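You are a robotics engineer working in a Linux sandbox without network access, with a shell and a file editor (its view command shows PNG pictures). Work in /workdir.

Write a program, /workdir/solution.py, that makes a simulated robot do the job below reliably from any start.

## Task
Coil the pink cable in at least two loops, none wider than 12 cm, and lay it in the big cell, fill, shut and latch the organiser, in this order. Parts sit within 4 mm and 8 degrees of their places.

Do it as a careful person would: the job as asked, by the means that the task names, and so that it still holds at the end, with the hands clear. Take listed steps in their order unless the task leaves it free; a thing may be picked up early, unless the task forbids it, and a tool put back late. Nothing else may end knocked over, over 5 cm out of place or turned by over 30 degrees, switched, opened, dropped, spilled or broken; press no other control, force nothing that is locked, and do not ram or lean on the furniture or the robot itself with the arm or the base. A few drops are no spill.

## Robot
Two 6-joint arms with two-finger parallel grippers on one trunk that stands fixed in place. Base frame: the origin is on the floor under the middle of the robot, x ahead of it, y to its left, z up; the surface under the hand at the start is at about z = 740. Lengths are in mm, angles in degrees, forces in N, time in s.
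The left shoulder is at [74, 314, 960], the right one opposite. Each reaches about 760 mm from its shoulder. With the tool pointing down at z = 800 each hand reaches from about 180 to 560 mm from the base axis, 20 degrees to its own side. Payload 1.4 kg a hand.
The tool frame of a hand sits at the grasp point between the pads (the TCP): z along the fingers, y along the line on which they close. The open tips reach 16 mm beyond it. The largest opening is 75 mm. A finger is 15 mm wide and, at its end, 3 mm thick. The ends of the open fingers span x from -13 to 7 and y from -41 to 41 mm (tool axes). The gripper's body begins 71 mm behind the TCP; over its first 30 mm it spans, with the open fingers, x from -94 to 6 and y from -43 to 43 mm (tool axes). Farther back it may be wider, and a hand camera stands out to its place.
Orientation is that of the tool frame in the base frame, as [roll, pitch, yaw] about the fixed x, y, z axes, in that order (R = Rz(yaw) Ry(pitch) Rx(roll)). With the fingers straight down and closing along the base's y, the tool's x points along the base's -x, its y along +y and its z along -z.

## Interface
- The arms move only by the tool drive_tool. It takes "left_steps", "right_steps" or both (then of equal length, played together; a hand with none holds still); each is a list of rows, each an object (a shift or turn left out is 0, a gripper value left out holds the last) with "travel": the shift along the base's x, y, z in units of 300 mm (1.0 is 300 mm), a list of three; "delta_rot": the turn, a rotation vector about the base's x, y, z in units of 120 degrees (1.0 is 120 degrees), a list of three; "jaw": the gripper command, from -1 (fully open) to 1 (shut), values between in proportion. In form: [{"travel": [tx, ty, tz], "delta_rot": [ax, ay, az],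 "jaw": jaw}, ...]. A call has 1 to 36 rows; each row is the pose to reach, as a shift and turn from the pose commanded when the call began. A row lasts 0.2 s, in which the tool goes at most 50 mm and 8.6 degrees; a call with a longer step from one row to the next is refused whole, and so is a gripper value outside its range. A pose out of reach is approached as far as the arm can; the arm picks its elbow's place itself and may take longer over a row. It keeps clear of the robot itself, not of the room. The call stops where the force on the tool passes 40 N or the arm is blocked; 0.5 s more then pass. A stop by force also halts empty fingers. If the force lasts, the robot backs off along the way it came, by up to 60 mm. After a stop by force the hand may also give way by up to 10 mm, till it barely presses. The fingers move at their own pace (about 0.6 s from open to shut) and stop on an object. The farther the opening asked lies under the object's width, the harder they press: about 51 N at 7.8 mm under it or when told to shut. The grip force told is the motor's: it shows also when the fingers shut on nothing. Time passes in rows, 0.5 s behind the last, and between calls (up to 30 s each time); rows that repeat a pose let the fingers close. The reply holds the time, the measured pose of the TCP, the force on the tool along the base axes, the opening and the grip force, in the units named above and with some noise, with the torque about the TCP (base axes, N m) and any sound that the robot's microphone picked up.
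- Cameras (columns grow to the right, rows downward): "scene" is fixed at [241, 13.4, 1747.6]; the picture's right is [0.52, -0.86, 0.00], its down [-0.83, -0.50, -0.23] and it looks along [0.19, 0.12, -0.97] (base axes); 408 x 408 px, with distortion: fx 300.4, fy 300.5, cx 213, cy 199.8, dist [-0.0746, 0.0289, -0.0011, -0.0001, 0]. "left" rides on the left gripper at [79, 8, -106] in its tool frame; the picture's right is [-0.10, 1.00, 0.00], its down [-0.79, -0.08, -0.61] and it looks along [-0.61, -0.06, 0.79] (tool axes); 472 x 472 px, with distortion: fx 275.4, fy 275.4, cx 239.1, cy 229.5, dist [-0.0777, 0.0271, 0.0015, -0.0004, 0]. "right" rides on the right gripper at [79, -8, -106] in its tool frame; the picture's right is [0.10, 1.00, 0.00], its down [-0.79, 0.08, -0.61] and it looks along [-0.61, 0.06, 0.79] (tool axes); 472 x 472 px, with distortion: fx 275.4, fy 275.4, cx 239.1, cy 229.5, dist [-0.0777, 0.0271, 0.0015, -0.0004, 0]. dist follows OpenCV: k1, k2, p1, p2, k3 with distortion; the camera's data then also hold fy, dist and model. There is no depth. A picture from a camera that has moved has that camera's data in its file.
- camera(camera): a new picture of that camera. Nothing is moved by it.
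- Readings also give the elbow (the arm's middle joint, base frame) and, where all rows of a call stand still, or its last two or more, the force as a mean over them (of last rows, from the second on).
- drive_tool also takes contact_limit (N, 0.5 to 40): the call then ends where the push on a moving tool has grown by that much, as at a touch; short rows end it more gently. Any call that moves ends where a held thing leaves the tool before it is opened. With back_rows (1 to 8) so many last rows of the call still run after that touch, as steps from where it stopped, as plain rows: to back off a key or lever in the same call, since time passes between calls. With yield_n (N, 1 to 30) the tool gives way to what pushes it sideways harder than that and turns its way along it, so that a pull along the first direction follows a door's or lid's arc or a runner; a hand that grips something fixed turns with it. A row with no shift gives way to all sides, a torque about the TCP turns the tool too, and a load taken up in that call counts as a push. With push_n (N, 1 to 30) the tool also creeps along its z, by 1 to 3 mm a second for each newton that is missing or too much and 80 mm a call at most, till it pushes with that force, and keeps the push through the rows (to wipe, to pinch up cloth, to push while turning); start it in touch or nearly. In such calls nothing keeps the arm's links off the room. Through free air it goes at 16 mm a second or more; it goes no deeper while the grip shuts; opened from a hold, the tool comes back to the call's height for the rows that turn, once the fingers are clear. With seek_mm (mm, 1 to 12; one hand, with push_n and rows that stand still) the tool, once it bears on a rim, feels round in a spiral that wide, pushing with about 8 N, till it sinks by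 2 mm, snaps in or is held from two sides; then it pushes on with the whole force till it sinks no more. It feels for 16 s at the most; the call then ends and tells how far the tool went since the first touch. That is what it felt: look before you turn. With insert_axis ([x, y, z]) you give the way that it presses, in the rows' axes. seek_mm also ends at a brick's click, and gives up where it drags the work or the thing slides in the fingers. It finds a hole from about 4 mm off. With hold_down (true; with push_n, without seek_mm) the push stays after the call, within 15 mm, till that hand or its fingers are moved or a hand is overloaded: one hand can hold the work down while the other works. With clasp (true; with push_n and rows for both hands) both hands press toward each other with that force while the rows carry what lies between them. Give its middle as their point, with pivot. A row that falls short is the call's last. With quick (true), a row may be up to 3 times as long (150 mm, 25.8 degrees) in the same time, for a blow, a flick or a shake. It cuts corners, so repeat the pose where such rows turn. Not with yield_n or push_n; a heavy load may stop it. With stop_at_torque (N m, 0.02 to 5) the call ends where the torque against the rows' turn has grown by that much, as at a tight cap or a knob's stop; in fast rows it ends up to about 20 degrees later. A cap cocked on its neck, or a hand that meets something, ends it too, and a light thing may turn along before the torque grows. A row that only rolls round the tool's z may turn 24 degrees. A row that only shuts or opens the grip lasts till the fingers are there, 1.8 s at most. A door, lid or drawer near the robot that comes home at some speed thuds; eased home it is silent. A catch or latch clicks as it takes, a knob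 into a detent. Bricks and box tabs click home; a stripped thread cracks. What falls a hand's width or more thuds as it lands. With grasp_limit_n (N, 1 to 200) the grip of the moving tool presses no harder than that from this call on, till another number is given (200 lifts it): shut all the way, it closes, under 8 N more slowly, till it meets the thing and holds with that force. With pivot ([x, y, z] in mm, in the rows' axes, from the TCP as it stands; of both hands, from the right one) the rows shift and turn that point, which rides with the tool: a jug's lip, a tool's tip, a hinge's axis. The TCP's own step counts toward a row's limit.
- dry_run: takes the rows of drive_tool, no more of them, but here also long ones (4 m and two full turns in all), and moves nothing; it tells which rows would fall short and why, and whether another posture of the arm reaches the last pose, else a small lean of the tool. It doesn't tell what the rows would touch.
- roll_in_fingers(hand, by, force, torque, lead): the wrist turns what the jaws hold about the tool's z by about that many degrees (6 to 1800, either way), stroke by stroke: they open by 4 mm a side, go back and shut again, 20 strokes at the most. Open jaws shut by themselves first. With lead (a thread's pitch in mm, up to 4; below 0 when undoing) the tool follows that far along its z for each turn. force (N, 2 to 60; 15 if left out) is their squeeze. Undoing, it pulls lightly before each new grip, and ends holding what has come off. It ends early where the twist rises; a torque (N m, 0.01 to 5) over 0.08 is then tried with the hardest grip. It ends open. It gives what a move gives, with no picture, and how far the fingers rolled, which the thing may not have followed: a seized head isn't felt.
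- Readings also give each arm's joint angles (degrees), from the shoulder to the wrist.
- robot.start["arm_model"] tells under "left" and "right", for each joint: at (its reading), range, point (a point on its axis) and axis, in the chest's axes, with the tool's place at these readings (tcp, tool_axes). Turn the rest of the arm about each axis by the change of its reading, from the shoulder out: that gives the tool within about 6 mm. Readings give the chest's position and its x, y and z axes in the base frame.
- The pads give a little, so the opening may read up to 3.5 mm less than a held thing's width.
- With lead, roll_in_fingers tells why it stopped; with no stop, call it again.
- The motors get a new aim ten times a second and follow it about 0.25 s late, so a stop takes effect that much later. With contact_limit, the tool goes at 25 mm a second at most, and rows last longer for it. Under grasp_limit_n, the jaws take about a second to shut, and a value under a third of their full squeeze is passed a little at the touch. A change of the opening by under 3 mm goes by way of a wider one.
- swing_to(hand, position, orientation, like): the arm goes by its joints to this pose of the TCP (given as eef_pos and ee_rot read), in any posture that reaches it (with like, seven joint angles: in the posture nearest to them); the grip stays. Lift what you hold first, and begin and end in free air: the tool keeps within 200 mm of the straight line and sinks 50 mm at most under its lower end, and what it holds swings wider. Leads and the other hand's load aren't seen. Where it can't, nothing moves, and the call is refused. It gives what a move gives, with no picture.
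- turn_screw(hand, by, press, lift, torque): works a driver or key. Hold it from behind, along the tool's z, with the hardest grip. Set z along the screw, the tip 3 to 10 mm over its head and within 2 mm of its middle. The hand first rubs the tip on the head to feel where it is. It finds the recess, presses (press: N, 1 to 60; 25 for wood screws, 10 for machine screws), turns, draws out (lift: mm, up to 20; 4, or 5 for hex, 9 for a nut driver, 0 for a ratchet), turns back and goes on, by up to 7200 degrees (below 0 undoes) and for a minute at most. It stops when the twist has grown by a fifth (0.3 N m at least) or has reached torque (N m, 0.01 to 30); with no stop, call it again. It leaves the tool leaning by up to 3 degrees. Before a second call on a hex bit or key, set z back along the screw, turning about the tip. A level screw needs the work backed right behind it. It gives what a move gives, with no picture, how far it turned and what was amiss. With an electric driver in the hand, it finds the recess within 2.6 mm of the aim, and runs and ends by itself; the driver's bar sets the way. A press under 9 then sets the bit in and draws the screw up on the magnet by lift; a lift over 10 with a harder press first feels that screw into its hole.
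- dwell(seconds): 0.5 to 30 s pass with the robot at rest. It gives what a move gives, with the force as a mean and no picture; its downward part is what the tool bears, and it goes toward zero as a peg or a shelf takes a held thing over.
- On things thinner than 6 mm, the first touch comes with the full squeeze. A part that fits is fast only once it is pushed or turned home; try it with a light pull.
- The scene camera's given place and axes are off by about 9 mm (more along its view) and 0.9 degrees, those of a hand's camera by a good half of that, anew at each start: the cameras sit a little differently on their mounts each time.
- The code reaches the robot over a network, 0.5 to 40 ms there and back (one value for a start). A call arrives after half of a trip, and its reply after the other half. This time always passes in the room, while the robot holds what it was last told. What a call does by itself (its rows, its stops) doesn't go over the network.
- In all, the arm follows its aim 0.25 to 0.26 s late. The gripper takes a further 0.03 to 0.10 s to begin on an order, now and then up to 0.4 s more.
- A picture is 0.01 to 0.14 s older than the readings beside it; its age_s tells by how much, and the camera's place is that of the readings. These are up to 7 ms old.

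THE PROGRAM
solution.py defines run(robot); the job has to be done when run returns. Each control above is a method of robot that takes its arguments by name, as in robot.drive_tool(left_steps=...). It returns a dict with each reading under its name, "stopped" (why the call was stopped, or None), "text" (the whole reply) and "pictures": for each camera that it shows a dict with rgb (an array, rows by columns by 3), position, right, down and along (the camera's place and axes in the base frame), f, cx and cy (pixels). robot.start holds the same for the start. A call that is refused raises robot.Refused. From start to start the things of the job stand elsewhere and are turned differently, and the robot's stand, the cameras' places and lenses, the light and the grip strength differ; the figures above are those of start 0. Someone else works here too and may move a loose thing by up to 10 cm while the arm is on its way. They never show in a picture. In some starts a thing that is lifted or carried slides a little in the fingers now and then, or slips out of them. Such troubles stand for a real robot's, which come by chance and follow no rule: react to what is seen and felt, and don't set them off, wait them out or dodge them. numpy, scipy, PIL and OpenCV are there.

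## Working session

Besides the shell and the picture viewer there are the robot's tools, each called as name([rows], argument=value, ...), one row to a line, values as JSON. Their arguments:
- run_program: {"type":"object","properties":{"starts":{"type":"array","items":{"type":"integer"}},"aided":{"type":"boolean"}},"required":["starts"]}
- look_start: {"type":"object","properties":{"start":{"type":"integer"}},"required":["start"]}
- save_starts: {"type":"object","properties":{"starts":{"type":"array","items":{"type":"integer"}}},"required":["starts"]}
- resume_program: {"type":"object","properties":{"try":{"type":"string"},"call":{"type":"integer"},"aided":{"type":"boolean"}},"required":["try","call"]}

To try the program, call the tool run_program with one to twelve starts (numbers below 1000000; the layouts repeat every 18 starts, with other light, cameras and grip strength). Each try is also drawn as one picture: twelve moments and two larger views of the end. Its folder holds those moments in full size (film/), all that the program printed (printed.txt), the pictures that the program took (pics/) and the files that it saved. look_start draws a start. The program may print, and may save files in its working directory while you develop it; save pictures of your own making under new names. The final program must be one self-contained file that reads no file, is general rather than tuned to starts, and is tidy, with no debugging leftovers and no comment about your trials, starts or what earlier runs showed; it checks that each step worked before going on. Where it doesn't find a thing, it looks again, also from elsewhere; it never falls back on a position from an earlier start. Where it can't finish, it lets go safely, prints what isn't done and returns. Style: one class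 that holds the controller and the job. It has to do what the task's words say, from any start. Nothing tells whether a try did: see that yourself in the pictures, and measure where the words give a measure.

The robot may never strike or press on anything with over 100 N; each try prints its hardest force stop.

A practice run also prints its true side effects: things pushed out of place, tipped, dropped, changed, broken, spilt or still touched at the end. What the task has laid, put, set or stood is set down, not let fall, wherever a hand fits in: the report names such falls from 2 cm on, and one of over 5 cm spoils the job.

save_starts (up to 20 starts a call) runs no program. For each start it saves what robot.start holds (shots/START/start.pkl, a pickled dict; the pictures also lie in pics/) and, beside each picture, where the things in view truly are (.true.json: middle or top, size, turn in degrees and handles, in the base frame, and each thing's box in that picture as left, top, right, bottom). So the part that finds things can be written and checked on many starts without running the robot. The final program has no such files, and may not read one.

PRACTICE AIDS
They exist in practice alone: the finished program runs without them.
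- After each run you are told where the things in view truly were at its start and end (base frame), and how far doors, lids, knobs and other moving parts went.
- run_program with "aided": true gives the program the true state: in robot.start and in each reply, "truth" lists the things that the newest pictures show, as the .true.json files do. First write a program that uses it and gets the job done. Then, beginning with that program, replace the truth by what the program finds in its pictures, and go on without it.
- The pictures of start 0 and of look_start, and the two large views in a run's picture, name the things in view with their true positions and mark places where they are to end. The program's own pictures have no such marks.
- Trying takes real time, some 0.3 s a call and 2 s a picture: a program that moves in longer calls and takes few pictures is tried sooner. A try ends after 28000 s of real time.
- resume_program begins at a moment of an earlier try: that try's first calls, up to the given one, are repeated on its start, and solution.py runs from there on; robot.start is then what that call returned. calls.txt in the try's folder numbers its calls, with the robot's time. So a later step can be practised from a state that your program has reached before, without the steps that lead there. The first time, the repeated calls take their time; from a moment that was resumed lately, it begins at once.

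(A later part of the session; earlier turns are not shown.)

```bash
cd /workdir && sed -n 186,204p dev/job.py; sed -n 420,800p dev/job.py
```

```text
            size = np.linalg.norm(miss)
            if size < 0.1:
                return angles
            jac = np.vstack([np.cross(axes, p - points).T, axes.T * lever])
            pull = jac.T @ miss
            jac[:, (angles <= low) & (pull < 0) | (angles >= high) & (pull > 0)] = 0
            step = np.linalg.solve(jac.T @ jac + (400 if loose else 25) * np.eye(6), jac.T @ miss * min(1, 100 / size))
            angles = np.clip(angles + np.degrees(step), low, high)
        return angles if loose else None

    def reachable(self, hand, pos, rot, margin=4.0):
        """Whether the arm reaches this pose with the hand clear of the robot's platform and of the other hand."""
        if self.platform_gap(pos, rot) < -8 or self.hand_gap(pos, rot, *self.pose(OTHER[hand])) < 10:
            return False
        angles = self.solve(hand, np.asarray(pos, float), rot, margin)
        if angles is None:
            return False
        read = self.chain(hand, angles)[:2]
        return self.platform_gap(*read) > 4 and self.hand_gap(*read, *self.reading(OTHER[hand])) > 18

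    def spot_box(self, view, centre=(330, 20), radius=190, yaws=np.arange(-50, 51, 2.0), lifts=(0,)):
        """Score and pose (x, y, heading, seeming lift) of the best match of the organiser's rim in a view."""
        centre, best, half = np.array(centre, float), (0.0, None), radius + 150
        for yaw, lift in product(yaws, lifts):
            top = self.overhead(view, view['bright'], centre, half, RIM + lift, yaw, 2.0, np.nan)
            ridges = []
            for axis in (0, 1):
                ridge = np.nan_to_num(top - np.maximum(np.roll(top, 2, axis), np.roll(top, -2, axis)))
                ridge = ndi.uniform_filter1d(np.clip(ridge, -0.03, 0.08), 7, 1 - axis)
                ridges.append(ndi.maximum_filter1d(ridge, 3, axis).clip(0))
            score = 0
            for (a, b), weight in zip(LINES[:RIM_LINES, :, 1::-1], (1, 1, 1, 1, 2, 2)):
                axis, length = int(a[0] != b[0]), int(np.linalg.norm(b - a) / 2)
                line = ndi.uniform_filter1d(ridges[axis], length, 1 - axis) * length * weight
                score = score + np.roll(line, -np.round((a + b) / 4).astype(int), (0, 1))
            score = score[75:-75, 75:-75]
            if score.max() > best[0]:
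                back, left = (np.array(np.unravel_index(score.argmax(), score.shape)) - radius // 2) * 2.0
                best = score.max(), np.r_[centre + back * heading(yaw) + left * heading(yaw + 90), yaw, lift]
        return best

    def edges(self, view, box, lines, reach):
        """Points on the organiser's lines, each with the nearest bright ridge in the view and the normal there."""
        counts = (np.linalg.norm(lines[:, 1] - lines[:, 0], axis=1) / 4).astype(int)
        points = np.vstack([np.linspace(a, b, n) for (a, b), n in zip(lines, counts)])
        ahead = points + np.repeat((lines[:, 1] - lines[:, 0]) / counts[:, None], counts, 0)
        pixels = self.project(view, self.placed(points, box))
        along = self.project(view, self.placed(ahead, box)) - pixels
        along /= np.linalg.norm(along, axis=1)[:, None] + 1e-9
        normal = np.c_[-along[:, 1], along[:, 0]]
        offsets = np.arange(-reach - 3, reach + 3.1, 0.5)
        across = pixels[:, None] + offsets[:, None] * normal[:, None]
        profile = np.mean([ndi.map_coordinates(view['bright'], (across + k * along[:, None]).T[::-1], order=1,
                                               cval=np.nan).T for k in (-2, 0, 2)], 0)
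        flanks = profile[:, :-12], profile[:, 12:]
        ridge = np.nan_to_num(profile[:, 6:-6] - 0.6 * np.maximum(*flanks) - 0.4 * np.minimum(*flanks))
        offsets = offsets[6:-6]
        peak = (ridge * np.exp(-0.5 * (offsets / reach) ** 2)).argmax(1)
        inner = np.clip(peak, 1, len(offsets) - 2)
        before, top, after = (ridge[np.arange(len(ridge)), inner + k] for k in (-1, 0, 1))
        offset = offsets[inner] + np.clip(0.25 * (before - after) / np.minimum(before - 2 * top + after, -1e-6), -.5, .5)
        good = (top > 0.04) & (peak == inner)
        return points[good], (pixels + offset[:, None] * normal)[good], normal[good]

    def edge_terms(self, view, box, found):
        """Distances of found edges from the model's, and their slopes for the arm's errors and the box's pose."""
        points, pixels, normal = found
        hand, (pos, rot) = view['hand'], self.camera(view)
        world = self.placed(points, box)
        now = self.project(view, world, (pos, rot))
        slope = np.stack([((self.project(view, world + 0.1 * e, (pos, rot)) - now) * normal).sum(1) / 0.1
                          for e in np.eye(3)], 1)
        _, tool, pivots, axes = self.chain(hand, view['angles'] + self.error[hand][:6])

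        def about(pivot, axis):
            return np.radians((np.cross(axis, world - pivot) * slope).sum(1))
        arm = np.c_[np.transpose([-about(p, a) for p, a in zip(pivots, axes)]), -slope @ tool,
                    np.transpose([-about(pos, a) for a in tool.T])]
        return ((pixels - now) * normal).sum(1), arm, np.c_[slope[:, :2], about(np.r_[box[:2], 0], [0, 0, 1]), slope[:, 2]]

    def fingertips(self, views):
        """Pixels of the two open fingertips, which stand dark in all the views of one hand."""
        grey = np.percentile([view['rgb'].mean(2) / np.median(view['rgb'][:200]) for view in views], 75, 0)
        found = []
        for x, y in np.round(self.tip_pixels(views[0])).astype(int):
            patch = ndi.gaussian_filter(grey[y - 40:y + 60, x - 45:x + 45], 0.7)
            level = 0.55 * np.percentile(patch[-25:], 25) + 0.45 * np.percentile(patch[:25], 15)
            labels = ndi.label(ndi.binary_opening(patch < level, np.ones((2, 2))))[0]
            rows, cols = np.nonzero(labels == np.bincount(labels[-1], minlength=2)[1:].argmax() + 1)
            found.append([cols[rows < rows.min() + 3].mean() + x - 45, rows.min() + y - 40.5])
        return np.array(found)

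    def tip_pixels(self, view):
        """Where the open fingertips should show in a view."""
        pos, rot = self.corrected(view['hand'], view['angles'], *view['tool'])
        return self.project(view, pos + np.array([[6, -39, 15.5], [6, 39, 15.5]]) @ rot.T)

    def tip_terms(self, view, found):
        """Distances of the found fingertips from the model's, and their slopes for the camera's mount."""
        error, now, slopes = self.error[view['hand']], self.tip_pixels(view), []
        for k in range(6, 12):
            error[k] += 0.01
            slopes.append((self.tip_pixels(view) - now).ravel() / 0.01)
            error[k] -= 0.01
        return (found - now).ravel(), np.transpose(slopes)

    def calibrate(self, views):
        """Fit both arms' joint offsets and camera mounts, and the organiser's pose, to its lines in the views."""
        self.box = np.median([view['box'][:3] for view in views], 0)
        prior = np.r_[np.tile([2.0] * 5 + [3.0] + [3.5] * 3 + [0.5] * 3, 2), 100, 100, 100] ** -2.0
        own = [[view for view in views if view['hand'] == hand] for hand in HANDS]
        tips = [self.fingertips(some) for some in own]
        for first, (count, reach) in enumerate(((RIM_LINES, 6), (RIM_LINES, 8), (RIM_LINES, 5), (None, 5), (None, 3.5),
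                                                (None, 2.5), (None, 2.5))):
            found = [self.edges(view, self.box if first else view['box'], LINES[:count], reach) for view in views]
            for scale in (4, 1, 0.4) if first else (100, 10, 3, 1):
                normal = np.diag(prior)
                pull = -prior * np.r_[self.error['left'], self.error['right'], 0, 0, 0]
                for view, edges in zip(views, found):
                    miss, arm, box = self.edge_terms(view, self.box, edges)
                    jac = np.zeros((len(miss), 27))
                    jac[:, 12 * HANDS.index(view['hand']):][:, :12], jac[:, 24:] = arm, box[:, :3]
                    weighted = jac.T * 0.25 / (1 + (miss / (scale * reach / 2)) ** 2)
                    normal, pull = normal + weighted @ jac, pull + weighted @ miss
                    view['fit'] = int((np.abs(miss) < 1).sum())
                for k, (some, seen) in enumerate(zip(own, tips)):
                    (miss, jac), mount = self.tip_terms(some[0], seen), slice(12 * k + 6, 12 * k + 12)
                    if abs(miss[1] - miss[3]) < 5 and abs(miss[0] - miss[2]) < 18:
                        normal[mount, mount] += 10 * jac.T @ jac
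                        pull[mount] += 10 * jac.T @ miss
                step = np.linalg.solve(normal, pull)
                self.error = {hand: self.error[hand] + step[12 * k:12 * k + 12] for k, hand in enumerate(HANDS)}
                self.box = self.box + step[24:]

    def register(self, views, box):
        """Match the organiser in each view and calibrate; again from the result while some views do not fit."""
        for attempt in range(3):
            for view in views:
                view['score'], view['box'] = self.spot_box(view, box[:2], 60, box[2] + np.arange(-14, 15, 2.0),
                                                           np.arange(-32, 33, 8.0))
            good = [view for view in views if view['score'] > 14]
            if any(sum(view['hand'] == hand for view in good) < 3 for hand in HANDS):
                return False
            self.calibrate(good)
            box = self.box
            if min(view['fit'] for view in good) > 200:
                break
        return np.median([view['fit'] for view in good]) > 150

    def relocate(self, view, radius=100, swing=24, least=10):
        """Take the organiser's pose anew from one view; False if that does not show it."""
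        score, box = self.spot_box(view, self.box[:2], radius, self.box[2] + np.arange(-swing, swing + 1, 2.0))
        if score < least:
            self.note('no box', score)
            return swing == 24 and self.relocate(view, 130, 60, 17)
        for count, reach in ((RIM_LINES, 6), (BODY_LINES, 4), (BODY_LINES, 2.5), (BODY_LINES, 2.5)):
            found = self.edges(view, box, LINES[:count], reach)
            for scale in (4, 1, 0.4):
                miss, _, jac = self.edge_terms(view, box, found)
                weighted = jac.T / (1 + (miss / (scale * reach / 2)) ** 2)
                box = box + np.linalg.solve(weighted @ jac + 0.2 * np.eye(4), weighted @ miss - [0, 0, 0, 0.2 * box[3]])
        self.note('relocate', round(score), np.sum(np.abs(miss) < 1), box[:3] - self.box, round(box[3], 1))
        if np.sum(np.abs(miss) < 1) < 50:
            return False
        self.box, self.lift = box[:3], box[3]
        return True

    def search_box(self):
        """A first guess at the organiser's pose."""
        for hand in HANDS:
            for point in ((300, 50), (370, 60), (310, -60), (310, 180), (450, 0)):
                view = self.look(hand, point, lean=10, height=960)
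                score, found = self.spot_box(view) if view else (0, None)
                if score > 20:
                    return found
            self.park(hand)
        raise self.Failed('the organiser was not found')

    def survey(self):
        """Find the organiser and calibrate both arms on it."""
        for higher in (0, 25, -15):
            for hand in sorted(HANDS, key=lambda h: -SIDE[h] * self.pose(h)[0][1]):
                self.park(hand)
            views, box = [], self.search_box()
            middle = self.placed([30, 25, TABLE], box)
            for hand, side in SIDE.items():
                self.park(OTHER[hand])
                for swing, lean, roll, height in ((70, 0, 0, 930), (45, 20, 0, 940), (20, 0, 18, 890), (0, 0, 0, 870),
                                                  (-10, 25, 0, 900), (-45, 0, -12, 910), (-70, 0, 0, 930)):
                    views.append(self.look(hand, middle, yaw=self.radial(hand, middle) + side * swing, lean=lean,
                                           roll=side * roll, height=height + higher))
            self.park('right')
            views = list(filter(None, views))
            if self.register(views, box):
                self.target = {hand: self.chain(hand, self.aims[hand] + self.error[hand][:6])[:2] for hand in HANDS}
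                self.note('box', self.box, [(round(view['score']), view.get('fit')) for view in views], *self.error.values())
                return views
            self.error = {hand: np.zeros(12) for hand in HANDS}
        raise self.Failed('the arms could not be calibrated on the organiser')

    # ---------------------------------------------------------------- the pink cable

    def pink_map(self, view, centre, half, height=TABLE + 3):
        """How pink the table is round a place, one cell a millimetre; not a number where the view misses it."""
        return self.overhead(view, view['pink'], np.asarray(centre, float), half, height, fill=np.nan)

    def plugs(self, view, centre, half, height=TABLE + 5, thinnest=3.7):
        """The pink plugs in a view, widest first, as (middle of the body, heading that it points to, width)."""
        top = self.pink_map(view, centre, half, height)
        mask = np.nan_to_num(top) > max(0.3, 0.55 * np.percentile(top[top > 0.3], 90) if np.any(top > 0.3) else 1)
        depth = ndi.distance_transform_edt(mask)
        labels, count = ndi.label(ndi.gaussian_filter(depth, 1.0) > thinnest)
        cells, found, padded = np.argwhere(mask), [], np.pad(top, 18, constant_values=np.nan)
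        for label in range(1, count + 1):
            middle = np.average(np.argwhere(labels == label), 0, depth[labels == label] ** 2)
            offsets = cells - middle
            reach = np.linalg.norm(offsets, axis=1)
            rays = middle + np.arange(9, 23)[:, None, None] * heading(np.arange(0, 360, 6.0)).T
            filled = ndi.uniform_filter1d(ndi.map_coordinates(mask * 1.0, rays.T, order=1).mean(1), 3, mode='wrap')
            course = 6.0 * np.argmax(filled - 0.6 * np.roll(filled, 30))
            ring = (reach > 15) & (reach < 21)
            neck = offsets[ring & (offsets @ heading(course) > 0.87 * reach)]
            width = 2 * depth[labels == label].max() - 1
            unseen = np.isnan(padded[tuple(slice(int(c), int(c) + 37) for c in middle)]).any()
            if len(neck) > 3 and not unseen and width < 24 and (width > 10.4 or ring.sum() < 1.3 * len(neck)):
                found.append((np.asarray(centre)[:2] + middle - half, bearing(-neck.mean(0)), width))
        return sorted(found, key=lambda plug: -plug[2])

    def own_plug(self, view, centre, half, sense, height=TABLE + 5, thin=True):
        """The plug of one half of the cable in a view, told by its width and by where it was last; or None."""
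        def doubt(plug, side):
            last, now = self.in_cell(self.ends[side]), self.in_cell(plug[0])
            crossed = last < -25 and now > 0 if side == sense else last > 0 and now < -25
            return (min(np.linalg.norm(plug[0] - self.ends[side]), 150) / 55 + abs(min(PLUG_WIDTH[side] - plug[2], 3.5)) / 2.5
                    + 3 * crossed)
        for thinnest, reach in ((3.7, np.inf), (2.6, 120 if thin else 45)) if view else ():      # on its edge a plug looks thin
            own = [plug for plug in self.plugs(view, centre, half, height, thinnest)
                   if doubt(plug, sense) < doubt(plug, -sense) and np.linalg.norm(plug[0] - self.ends[sense]) < reach]
            if own:
                plug = min(own, key=lambda plug: doubt(plug, sense))
                self.note('own', sense, np.round(plug[0] - self.box[:2]), round(plug[2], 1), round(doubt(plug, sense), 1), round(doubt(plug, -sense), 1))
                self.ends[sense] = plug[0]
                return plug
        return None

    def find_plug(self, sense, looks=9):
        """The plug of one half of the cable, looked for first where it was last; or None."""
        places = [self.ends[sense] + place for place in ([0, 0], [70, -30], [-50, -60], [0, 0])]
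        places += [self.box[:2] + place for place in ([70, -300], [170, -200], [0, -380], [170, -380], [60, -50])]
        for k, place in enumerate(places[:looks]):
            view = self.look('right', place, yaw=0.6 * self.radial('right', place) + 35 * (k == 3), lean=10, height=950)
            plug = self.own_plug(view, place, 240, sense, thin=k > 2)
            if plug:
                return plug
        return None

    def cable_map(self, views):
        """Pink map of the right half of the table from several views, and the plugs that they show."""
        top, plugs = 0.0, []
        for place, view in views:
            top = np.fmax(top, self.pink_map(view, MAP_CENTRE, MAP_HALF, self.draped))
            plugs += [plug + (np.linalg.norm(plug[0] - place),) for plug in self.plugs(view, place, 200)]
        kept = []
        for plug in sorted(plugs, key=lambda plug: plug[3]):
            if all(np.linalg.norm(plug[0] - other[0]) > 18 for other in kept):
                kept.append(plug[:3])
        return top, sorted(kept, key=lambda plug: -plug[2])

    @staticmethod
    def trace(top, cell, course, length, corners=None):
        """Cells, 4 mm apart, of the pinkest smooth line from a cell of a map, and how pink each is; it may have corners."""
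        score = ndi.gaussian_filter(np.clip(np.nan_to_num(top, nan=0.35), 0, 0.7), 1.0)
        swings = np.arange(-21, 22, 3.5)
        cells, courses, totals, steps = np.array([cell], float), np.array([course], float), np.zeros(1), []
        for along in np.arange(4, length, 4):
            stiff = corners is not None and np.abs(np.array(corners) - along).min() > 15
            courses = (courses[:, None] + swings).ravel()
            cells = np.repeat(cells, len(swings), 0) + 4 * heading(courses).T
            pink = ndi.map_coordinates(score, cells.T, order=1)
            totals = (totals[:, None] - (0.003 if stiff else 0.0005) * swings ** 2).ravel() + pink - 0.8 * (pink < 0.15)
            order = np.argsort(-totals)
            bins = np.round(np.c_[cells / 3, courses / 12][order]).astype(int) @ [1 << 24, 1 << 12, 1]
            keep = order[np.sort(np.unique(bins, return_index=True)[1])[:300]]
            cells, courses, totals = cells[keep], courses[keep], totals[keep]
            steps.append((cells, pink[keep], keep // len(swings)))
        best, line = 0, []
        for cells, pink, parents in steps[::-1]:
            line.append([*cells[best], pink[best]])
            best = parents[best]
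        return np.array(line)[::-1, :2], np.array(line)[::-1, 2]

    def cable(self):
        """The cable as it lies, as points 4 mm apart from the wide plug on, or None."""
        near, far = 255, np.clip(self.box[0] + 160, 440, 510)
        views, origin = [], MAP_CENTRE - MAP_HALF
        for places in ([(near, -30), (far, -60), (far, -290), (near, -270)], [(near, -470), (far, -470)]):
            for x, y in places:
                place = np.array([x, self.box[1] + y])
                view = self.look('right', place, yaw=0.6 * self.radial('right', place), lean=5, height=950)
                views += [(place, view)] if view else []
            if len(views) <= 4 and not (views and self.relocate(views[0][1])):
                self.view_box('right')
            top, plugs = self.cable_map(views)
            for point, pointing, width in plugs:
                cells, pink = self.trace(top, point - 12 * heading(pointing) - origin, pointing + 180, CABLE)
                line = cells + origin
                lost = (pink < 0.25) & (line[:, 0] > 205)
                ends = [other for other in plugs if other[0] is not point and np.linalg.norm(other[0] - line[-1]) < 45]
                self.note('cable', np.round(point), round(pointing), round(width), lost.sum(), len(ends))
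                whole = lost.sum() < 12 and ends
                if whole or width > 14 and lost[:130].sum() < 8 and (len(views) > 4 or pink[:130].min() > 0.2):
                    area = np.sum(line[:, 0] * np.roll(line[:, 1], -1) - line[:, 1] * np.roll(line[:, 0], -1)) / 2
                    line = line[::-1] if whole and ends[0][2] - width - area / 1e4 > 0 else line
                    small = [plug[0] for plug in plugs if np.linalg.norm(plug[0] - line[0]) > 25] or [line[-1]]
                    self.ends = {-1: line[0], 1: min(small, key=lambda end: np.linalg.norm(end - line[-1]))}
                    self.plot(top, line - origin)
                    return line
        self.plot(top, np.zeros((0, 2)))
        return None

    def local(self, points):
        """How far places lie behind and to the left of the middle of the big cell."""
        return tuple((np.asarray(points)[..., :2] - self.box[:2]) @ heading(self.box[2] + k) for k in (0, 90))

    def off_box(self, points):
        """How far places lie outside the open organiser, seen from above."""
        back, left = self.local(points)
        return np.hypot(np.maximum(np.abs(back - 68) - 138, 0), np.maximum(np.abs(left - 33.5) - 102, 0))

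    def in_cell(self, points):
        """How far places lie inside the walls of the big cell."""
        back, left = self.local(points)
        return np.minimum(61 - np.abs(back), 65 - np.abs(left))

    def draped(self, points):
        """The likely height of cable that lies over these places."""
        return np.interp(self.off_box(points), (10, 110), (RIM + 3, TABLE + 3))

    def relief(self, points):
        """Height of the table and the open organiser under these places, its walls taken thick."""
        back, left = self.local(points)
        lid = RIM - 0.146 * (back - HINGE)
        return np.select([self.in_cell(points) > 4, (np.abs(back) < 70) & (np.abs(left - 33.5) < 107),
                          (np.abs(back - 130) < 55) & (np.abs(left - 33.5) < 94), self.off_box(points) < 6],
                         [TABLE + 2, RIM, lid - 6, lid], TABLE)

    def clears_box(self, pos, rot, width):
        """Whether the fingers, open this wide, keep off the organiser."""
        edge = np.vstack([np.linspace([x0, side * (width / 2 + 3), TIP], [x1, side * (width / 2 + 14), -71], 12)
                          for x0, x1 in ((-9, -94), (7, 7)) for side in (-1, 1)] + [np.linspace([0, -width / 2, TIP], [0, width / 2, TIP], 7)])
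        points = pos + edge @ rot.T
        return np.all(points[:, 2] > np.where(self.relief(points) > TABLE + 2, self.relief(points) - 3, 0))

    def strand_grip(self, hand, line, indices, leans, flips=(0,), asides=(0, -15, 15)):
        """The first of these points of the cable that a hand can pinch cleanly, with its heading, the yaw and the lean."""
        for k in indices:
            others = np.delete(line, slice(max(k - 9, 0), k + 10), 0)
            around = self.relief(line[k] + 14 * heading(np.arange(0, 360, 45)).T)
            on_wall = self.relief(line[k]) == RIM or self.relief(line[k]) > TABLE + 2 and np.ptp(around) > 5
            if np.linalg.norm(others - line[k], axis=1).min() < 22 or on_wall:
                continue
            surface = RIM - 8 if self.in_cell(line[k]) > 0 else self.relief(line[k])
            course = bearing(line[k - 3] - line[k + 3])
            for aside, lean, flip in product(asides, leans, flips):
                rot = facing(course + flip + aside, lean)
                pos = self.resting(hand, line[k], rot, 28, surface)
                if self.clears_box(pos, rot, 28) and all(self.reachable(hand, pos + shift, rot, 6) for shift in ([-8, 0, -8], [0, 0, 50])):
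                    return k, course, course + flip + aside, lean
        return None

    def locate_strand(self, point, course, hands, thick):
        """Place in space of the strand or plug near a point, from a view on either side of it, or None."""
        across = np.r_[heading(course + 90), 0]
        for side, hand, aside in product((0, 12, -12, 24, -24), hands, (0, 35, -35, -70, 70)):
            goals = [self.aim(hand, point, yaw=self.radial(hand, point) + aside, height=885,
                              tilt=turn(np.r_[heading(course), 0], side + tilt)) for tilt in (-15, 15)]
            if all(goals) and abs(np.subtract(*(pos + rot @ CAMERA for pos, rot in goals)) @ across) > 95:
                break
        else:
            self.note('no stereo')
            return None
        views = []
        for goal in goals:
            self.move(hand, *goal, jaw=75, hold=1)
            views.append(self.picture(hand))
        if hand != hands[0]:
            self.park(hand)
        best = (0.0, None)
        for height, swing in product(np.arange(TABLE + 3, 815, 2.5), np.arange(-20, 21, 4.0)):
            first, second = (self.overhead(view, view['pink'], point, (14 - thick // 3, 22), height, course + swing).clip(0, 0.8)
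                             for view in views)
            match = ndi.uniform_filter1d(np.nan_to_num(np.fmin(first, second)).mean(0), thick | 1) - 0.003 * np.abs(np.arange(-22, 23))
            if match.max() > best[0]:
                best = match.max(), np.r_[point + (match.argmax() - 22) * heading(course + swing + 90), height]
        self.note('strand', hand, point, round(course), round(best[0], 2), best[1])
        return best[1] if best[0] > 0.25 else None

    def strand_pose(self, hand, point, rot, width):
        """The lowest place of a hand whose open fingers stand round a point of the cable and clear of the organiser, or None."""
        for depth in (8, 5, 2):
```

```bash
cd /workdir && sed -n 800,1130p dev/job.py
```

```text
        for depth in (8, 5, 2):
            pos = self.resting(hand, point, rot, width, max(point[2] - depth, self.relief(point)))
            if self.clears_box(pos - [0, 0, self.level[hand]], rot, width):
                return pos
        return None

    def line_up(self, hand, point, rot, thick):
        """The place of the strand near a point, in a view along the fingers, which its height does not shift sideways."""
        view, across = self.picture(hand), bearing(rot[:2, 1])
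        top = self.overhead(view, view['pink'], point, (4, 24), point[2], across - 90).clip(0, 0.8)
        match = ndi.uniform_filter1d(top.mean(0), thick | 1) - 0.012 * np.abs(np.arange(-24, 25))
        self.note('line up', match.argmax() - 24, round(np.nanmax(match), 2))
        return point + np.r_[(np.nan_to_num(match).argmax() - 24) * heading(across), 0] * (np.nanmax(match) > 0.1)

    def pinch_strand(self, hand, point, rot, thick=3):
        """Pinch the cable at a point in space, on the table or off it; False if there is no room or more is caught."""
        width = 24 + thick
        pos = self.strand_pose(hand, point, rot, width)
        if pos is None or not self.approach(hand, pos, rot, jaw=width, hold=1):
            pos = None
        elif thick < 14:
            point = self.line_up(hand, point, rot, thick)
            pos = self.strand_pose(hand, point, rot, width)
        if pos is None:
            self.note('no room', point)
            return False
        floor = float(self.relief(point))
        if point[2] < floor + 9:
            self.pinch(hand, point, rot, width, floor, firmly=floor < RIM)
        else:
            self.move(hand, pos + [0, 0, 25], rot, step=25)
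            lag = np.clip(self.pose(hand)[0] - self.target[hand][0], -8, 8)
            self.move(hand, pos - lag, step=15, hold=1)
            self.move(hand, jaw=0 if rot[2, 2] < -0.94 else 1.3, hold=3)
        if self.opening(hand) > thick + 3:
            self.note('caught', self.opening(hand))
            self.let_go(hand)
            return False
        return True

    def holds(self, hand):
        """Whether the pink cable is seen to leave a hand's shut fingertips."""
        view = self.picture(hand)
        pos, rot = self.pose(hand)
        x, y = np.round(self.project(view, pos + rot @ [10, 0, 13])).astype(int)
        width = 2 * ndi.distance_transform_edt(view['pink'][y - 20:y + 21, x - 20:x + 21] > 0.3)[8:-8, 8:-8]
        self.note('holds', hand, round(width.max(), 1), np.sum(width > 6.5), self.opening(hand), self.reply[hand + '_grip_force'])
        return np.sum(width > 6.5) > 12 or 0.6 < self.opening(hand) < 6 and self.reply[hand + '_grip_force'] > 4

    def approach(self, hand, pos, rot, **options):
        """Go to a place above a pose, clear of all that lies on the table."""
        for up in (100, 80, 65, 50):
            if self.reachable(hand, pos + [0, 0, up], rot, 1):
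                break
        return self.move(hand, pos + [0, 0, up], rot, **options)

    def bow(self, along):
        """Place and heading on the curve that the cable should lie in, this far from the cell toward the wide plug."""
        steps = np.linspace(0, along, 40)
        courses = np.clip(45 - np.degrees(steps / 105), -90, 100)
        return self.box[:2] + heading(courses).mean(1) * along, courses[-1]

    def take_middle(self):
        """Draw the cable across the big cell and pinch its middle; gives how far that is from the wide plug."""
        wanted = int(MIDDLE / 4)
        near = sorted(range(wanted - 70, wanted + 25), key=lambda k: abs(k - wanted))
        misses, fetches = 2, 0
        for attempt in range(12):
            line = self.cable()
            if line is None:
                continue
            grip = final = None
            if misses < 2:
                self.park('right')
                grip = final = self.strand_grip('left', line, [k for k in near[:9] if self.off_box(line[k]) < 60], (PITCH,))
                grip = grip or self.strand_grip('left', line, near[:40], (0, -12, 12), (0, 180))
                grip = grip or self.strand_grip('left', line, near, (0, -12, 12, 24), (0, 180))
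                grip = grip or self.strand_grip('left', line, near[::2], (36, -24), (0, 180))
                self.note('left grip', grip and (4 * (grip[0] - wanted), line[grip[0]] - self.box[:2], np.round(grip[1:])))
            if grip is None:
                misses = 0 if self.fetch(line, ((0, 0), (-70, 40), (-30, 70))[fetches % 3]) else 2
                fetches += 1
                continue
            k, course, yaw, lean = grip
            flat = self.off_box(line[k]) > (110 if final else 45)
            point = np.r_[line[k], TABLE + 4] if flat else self.locate_strand(line[k], course, HANDS, 3)
            held = point is not None and self.pinch_strand('left', point, facing(yaw, lean))
            if held:
                self.rise('left', 820)
                held = self.holds('left')
                if held and final:
                    return 4.0 * k
                if held:
                    spot, new = self.bow(4 * (wanted - k))
                    turned = self.radial('left', line[k]) + wrap(yaw - self.radial('left', line[k]))
                    self.sweep('left', [(*line[k], 815, turned), (*(spot + 25 * heading(new + 45)), 830, turned + wrap(new - course)),
                                        (*spot, RIM + 14, turned + wrap(new - course))], lean)
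                self.let_go('left', 30)
            misses += not held
            self.park('left')
        raise self.Failed('the middle of the pink cable could not be gripped')

    def fetch(self, line, farther):
        """Draw the cable toward the organiser by its wide plug, and lay that down on the right, clear of the small one."""
        cell, spot, pointing = self.box[:2], self.parking(), bearing(line[0] - line[2])
        if np.linalg.norm(self.ends[1] - spot) < 115:
            self.move_plug(1, spot + [-25, -155], -45)
        grip = self.grip_plug((line[0] + 12 * heading(pointing), pointing, PLUG_WIDTH[-1]), 0)
        if grip:
            yaw, lean, _ = grip
            self.sweep('right', [(*self.tip('right')[:2], 830, yaw), (*(cell + [20, -60]), 930, 50), (*(cell + farther + [50, 150]), 980, 60),
                                 (*(cell + farther + [120, 100]), 930, 10), (spot[0] + 15, cell[1] - 20, 870, -60),
                                 (*spot, 790, -90), (*spot, TABLE + 7, -90)], lean)
            self.let_go('right')
        return bool(grip)

    def parking(self):
        """Where the wide plug lies out of the way."""
        farther = np.clip(max(-1.5 * self.box[2], 0.4 * self.box[1]), 0, 55)
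        return np.array([min(self.box[0] + 180, 525), self.box[1] - 200 - farther])

    def sweep(self, hand, waypoints, pitch=0.0, wish=(0.0, 0.0), **options):
        """Carry the fingertips through (x, y, z, yaw), leaning as needed and turning as far as the wrist goes."""
        waypoints = np.array(waypoints, float)
        dense = [waypoints[0]]
        for a, b in zip(waypoints, waypoints[1:]):
            count = int(max(np.linalg.norm((b - a)[:3]) / 80, abs(b[3] - a[3]) / 24)) + 1
            dense += list(np.linspace(a, b, count + 1)[1:])
        goals, lean, leans = [], np.array(wish, float), []
        for *point, yaw in dense[::-1]:
            radial = self.radial(hand, point)
            for room, choices in ((132, 5), (126, 5), (120, 5), (114, 30), (108, 90), (96, 130)):
                turned = np.clip(yaw, radial - room, radial + room)
                found = self.posture(hand, np.array(point), turned, pitch, 0.7 * lean + 0.3 * np.array(wish), choices)
                if found:
                    *goal, lean = found
                    goals.append(goal)
                    leans.append((round(turned), *lean))
                    break
            else:
                leans.append((round(yaw), 'none'))
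        self.note('sweep', [l for l in leans[::-1] if l[1] == 'none' or np.hypot(*l[1:]) > 42], leans[-1], leans[0])
        return bool(goals) and self.drive(hand, *goals[::-1], **options)

    def posture(self, hand, point, yaw, pitch, wish, choices=60):
        """The pose with the fingertips at a point whose lean is nearest to a wished one, with that lean."""
        for lean in LEANS[np.argsort(np.linalg.norm(LEANS - wish, axis=1))][:choices]:
            rot = spin([-lean[1], lean[0], 0]) @ facing(yaw, pitch)
            if self.reachable(hand, point - rot @ PAD, rot):
                return point - rot @ PAD, rot, lean
        return None

    def settle(self, hand):
        """Make up for the joints' give, so that the hand truly stands where it was sent."""
        pos, rot = self.target[hand]
        self.move(hand, pos + np.clip(pos - self.pose(hand)[0], -12, 12), step=20)

    def sink(self, hand, height):
        """Make up for the joints' give on the way down, so that the fingertips are truly this low."""
        self.move(hand, self.target[hand][0] + [0, 0, np.clip(height - self.tip(hand)[2], -14, 0)], step=5)

    def anchor(self, yaw, radius, height, roll=42.0):
        """Hold the middle of the cable over the side of the big cell, the left hand leaning out of the way; False if it cannot."""
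        options = product((0, 6, 12, 20, 30), (0, 8, 16), (0, -8, -16, 8, -26))
        for back, less, more in sorted(options, key=lambda option: 1.5 * option[0] + option[1] + abs(option[2]) / 2):
            course = yaw - back * np.sign(yaw - 10)
            rot = turn(np.r_[heading(course), 0], less - roll) @ facing(course, PITCH + more)
            pos = np.r_[self.box[:2] + radius * heading(course + 90), TABLE + height] - rot @ PAD
            if self.reachable('left', pos - [8, 0, 0], rot):
                self.move('left', pos, rot, step=25)
                self.settle('left')
                return True
        self.note('no anchor', yaw, radius, height)
        return False

    def plug_stance(self, point, pointing, sense, width=36):
        """Yaw and lean of the right hand on a plug: turned as far against the sense as it goes, else along the plug."""
        radial, point = self.radial('right', point), np.r_[point, TABLE][:3]
        most = 162 if width <= 30 else 140
        first = radial - sense * most + sense * ((sense * (pointing - radial) + most) % 180) if sense else pointing
        options = product((0, 180) if sense else (0,), range(0, most - 112, 7), (0, 12, -12, 24, -24, 36, 46))
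        for flip, aside, lean in sorted(options, key=lambda option: option[0] + 2 * option[1] + abs(option[2])):
            yaw = first + sense * flip - aside * np.sign(first - radial)
            rot = facing(yaw, lean)
            pos = self.strand_pose('right', point, rot, width)
            if (pos is not None and (pos + np.array([[-130, 0, -130], CAMERA]) @ rot.T)[:, 0].max() < max(570, point[0] + 45)
                    and all(self.reachable('right', pos + [0, 0, up], rot) for up in (-8, 50))):
                return yaw, lean, first + sense * flip
        return None

    def grip_plug(self, plug, sense):
        """Grip a plug with the right hand, after a closer look; gives the hand's yaw and lean and the plug's heading."""
        point, _, width = plug
        view = self.look('right', point, yaw=0.6 * self.radial('right', point), height=880)
        near = [seen for seen in (self.plugs(view, point, 110, self.draped(point) + 2 if self.off_box(point) < 12 else TABLE + 5) if view else []) if abs(seen[2] - width) < 3.5]
        point, pointing, _ = min(near or [plug], key=lambda seen: np.linalg.norm(seen[0] - point))
        raised = self.off_box(point) < 25
        point = self.locate_strand(point, pointing, ['right'], int(width)) if raised else np.r_[point, TABLE + 4]
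        stance = point is not None and self.plug_stance(point, pointing, sense, 38)
        self.note('grip', point, round(pointing), stance)
        if not stance or not self.pinch_strand('right', point, facing(*stance[:2]), 14):
            return None
        if self.opening('right') < 5:
            self.let_go('right', 30)
            return None
        return *stance[:2], pointing + stance[0] - stance[2]

    def let_go(self, hand, wider=12):
        """Open the fingers and draw them off upward, along their pads."""
        self.grip(hand, self.opening(hand) + wider, hold=1)
        pos, rot = self.target[hand]
        self.move(hand, pos + 75 * (np.array([0, 0, 1]) - rot[2, 1] * rot[:, 1]), step=25)

    def move_plug(self, sense, spot, pointing):
        """Lay the plug of one half of the cable down at a place."""
        for attempt in range(3):
            plug = self.find_plug(sense)
            grip = plug and self.grip_plug(plug, 0)
            if grip:
                self.ends[sense] = spot
                self.sweep('right', [(*self.tip('right')[:2], 800, grip[0]), (*spot, 800, pointing), (*spot, TABLE + 7, pointing)], grip[1])
                self.let_go('right')
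                return

    def pull(self, sense):
        """Heading along which one half of the cable is drawn out, clear of the parked plug and of the lid."""
        return -85 - np.clip(0.22 * (self.box[0] - 335), 0, 18) if sense > 0 else -70 + 0.3 * min(self.box[2], 0)

    def straighten(self, sense, length):
        """Draw one half of the cable out by its plug or, where that cannot be gripped, by a strand."""
        plug = self.find_plug(sense)
        grip = plug and self.grip_plug(plug, -sense)
        self.note('straighten', grip)
        if not grip:
            self.pull_clear(sense)
            return
        (yaw, lean, pointing), pull, kinks = grip, self.pull(sense), len(self.kinks[sense])
        spot = self.ends[sense] = self.tip('left')[:2] + (length - 50 - 55 * kinks) * heading(pull)
        goal, height = yaw - sense * (wrap(sense * (pointing - pull) - 80 * kinks - 20) + 70), 70
        if self.in_cell(plug[0]) > -30:
            goal, height = yaw - sense * 200, 170
        self.put_down([(*plug[0], TABLE + height, yaw), (*spot, TABLE + 60, goal), (*spot, TABLE + 7, goal)], lean)

    def pull_clear(self, sense):
        """Draw one half of the cable a little away from the organiser, by the free strand nearest to its plug."""
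        centre = (self.ends[sense] + self.placed([-130, 0, 0])[:2]) / 2
        view = self.look('right', centre, yaw=0.6 * self.radial('right', centre), height=930)
        cells = np.argwhere(np.nan_to_num(self.pink_map(view, centre, 150)) > 0.35) + centre - 150 if view else np.zeros((0, 2))
        for point in sorted(cells[self.off_box(cells) > 18], key=lambda cell: np.linalg.norm(cell - self.ends[sense]))[:900:15]:
            near = cells[np.linalg.norm(cells - point, axis=1) < 16]
            point = near.mean(0)
            axes = np.linalg.svd(near - point)[2]
            stance = len(near) > 60 and np.abs((near - point) @ axes[1]).max() < 6.5 and self.plug_stance(point, bearing(axes[0]), sense, 27)
            if stance:
                point = self.locate_strand(point, bearing(axes[0]), ['right'], 3)
                if point is not None and self.pinch_strand('right', point, facing(*stance[:2])):
                    shift, (yaw, lean, _) = np.r_[70 * heading(self.box[2] - 90)], stance
                    self.put_down([(*point[:2], TABLE + 70, yaw), (*(point[:2] + shift), TABLE + 60, yaw), (*(point[:2] + shift), TABLE + 6, yaw)], lean)
                    self.ends[sense] = self.ends[sense] + shift
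                self.note('pull clear', point)
                return

    def view_tail(self, centre):
        yaw = 0.6 * self.radial('right', centre)
        return self.look('right', centre - 45 * heading(yaw), yaw=yaw, height=915)

    def tail(self, sense, length):
        """The end of one half of the cable as points 4 mm apart from its plug on, how pink each is, and all the pink near it."""
        plug = self.find_plug(sense)
        if plug is None or self.in_cell(plug[0]) > 0:
            return None
        centre = plug[0] - 35 * heading(plug[1]) + 12 * len(self.kinks[sense]) * heading(plug[1] + 90 * sense)
        return self.follow(self.view_tail(centre), centre, sense, length)

    def follow(self, view, centre, sense, length):
        """The same from one view of the table round a place."""
        plug = self.own_plug(view, centre, 150, sense, thin=sense not in self.hooks)
        if plug is None:
            return None
        point, pointing, _ = plug
        top = self.pink_map(view, centre, 180, TABLE + 2)
        cells, pink = self.trace(top, point - 12 * heading(pointing) - centre + 180, pointing + 180, length, [0] + self.kinks[sense])
        self.show(view, centre, 180, cells)
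        return cells + centre - 180, pink, np.argwhere(np.nan_to_num(top) > 0.3) + centre - 180

    def hook(self, sense, along):
        """The same for an end that was just turned round; where it crosses itself, it is sought by the shape it was left in."""
        line, k, end = self.hooks[sense], int(along / 4) - 1, self.ends[sense]
        centre, shifts, best = line[k], np.array(list(product(range(-30, 31), repeat=2))), (-1, None)
        view = self.view_tail(centre)
        found = view and self.follow(view, centre, sense, along + 45)
        del self.hooks[sense]
        if found:
            swing = sense * wrap(bearing(found[0][k - 3] - found[0][k + 3]) - bearing(line[k - 3] - line[k + 3]))
            self.note('traced', round(swing), found[0][k] - centre, np.mean(found[1] > 0.25))
            if -75 < swing < 25 and np.linalg.norm(found[0][k] - centre) < 42 and np.mean(found[1] > 0.25) > 0.85:
                return found
        if view is None:
            return None
        self.ends[sense] = end
        top = np.nan_to_num(self.pink_map(view, centre, 180))
        score = ndi.gaussian_filter(top.clip(0, 0.7), 1.6)
        for swing in range(-63, 10, 3):
            shape = (line - centre) @ turn('z', -sense * swing)[:2, :2] + 180
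            match = ndi.map_coordinates(score, (shifts[:, None] + shape[k - 6:k + 6]).T, order=1).mean(0)
            match -= 0.003 * np.linalg.norm(shifts, axis=1) + 0.001 * abs(swing + 25)
            if match.max() > best[0]:
                best = match.max(), shape + shifts[match.argmax()]
        score, cells = best
        pink = ndi.map_coordinates(ndi.maximum_filter(top, 3), cells.T, order=1)
        pink[:k - 6] = 1.0
        self.note('hook', round(score, 2), cells[k] - 180, round(sense * wrap(bearing(cells[k - 3] - cells[k + 3]) - bearing(line[k - 3] - line[k + 3]))))
        self.show(view, centre, 180, np.repeat(cells[k - 6:k + 7:6], 10, 0))
        return (cells + centre - 180, pink, np.argwhere(top > 0.3) + centre - 180) if score > 0.2 else None

    def grip_tail(self, sense, along):
        """Pinch the bare cable about this far behind a plug, or give None.

        Gives the end's shape round the fingers, how far along it they hold, the hand's yaw and lean and the cable's heading.
        """
        found = self.hook(sense, along) if sense in self.hooks else self.tail(sense, max(along + 45, 130))
        if found is None:
            self.note('no tail')
            return None
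        line, pink, cells = found
        for k in sorted(range(max(int(along / 4) - 4, 3), int(along / 4) + 4), key=lambda k: abs(4 * k + 4 - along)):
            course = bearing(line[k - 2] - line[k + 2])
            offsets = cells - line[k]
            beside = np.abs(offsets @ heading(course + 90))[np.abs(offsets @ heading(course)) < 13]
            width = min(30.0, 2 * beside[beside > 8].min(initial=99) - 10)
            clear = width > 15 and self.off_box(line[k]) > 12 and pink[k] > 0.38 and np.mean(pink[:k + 3] > 0.25) > 0.85
```

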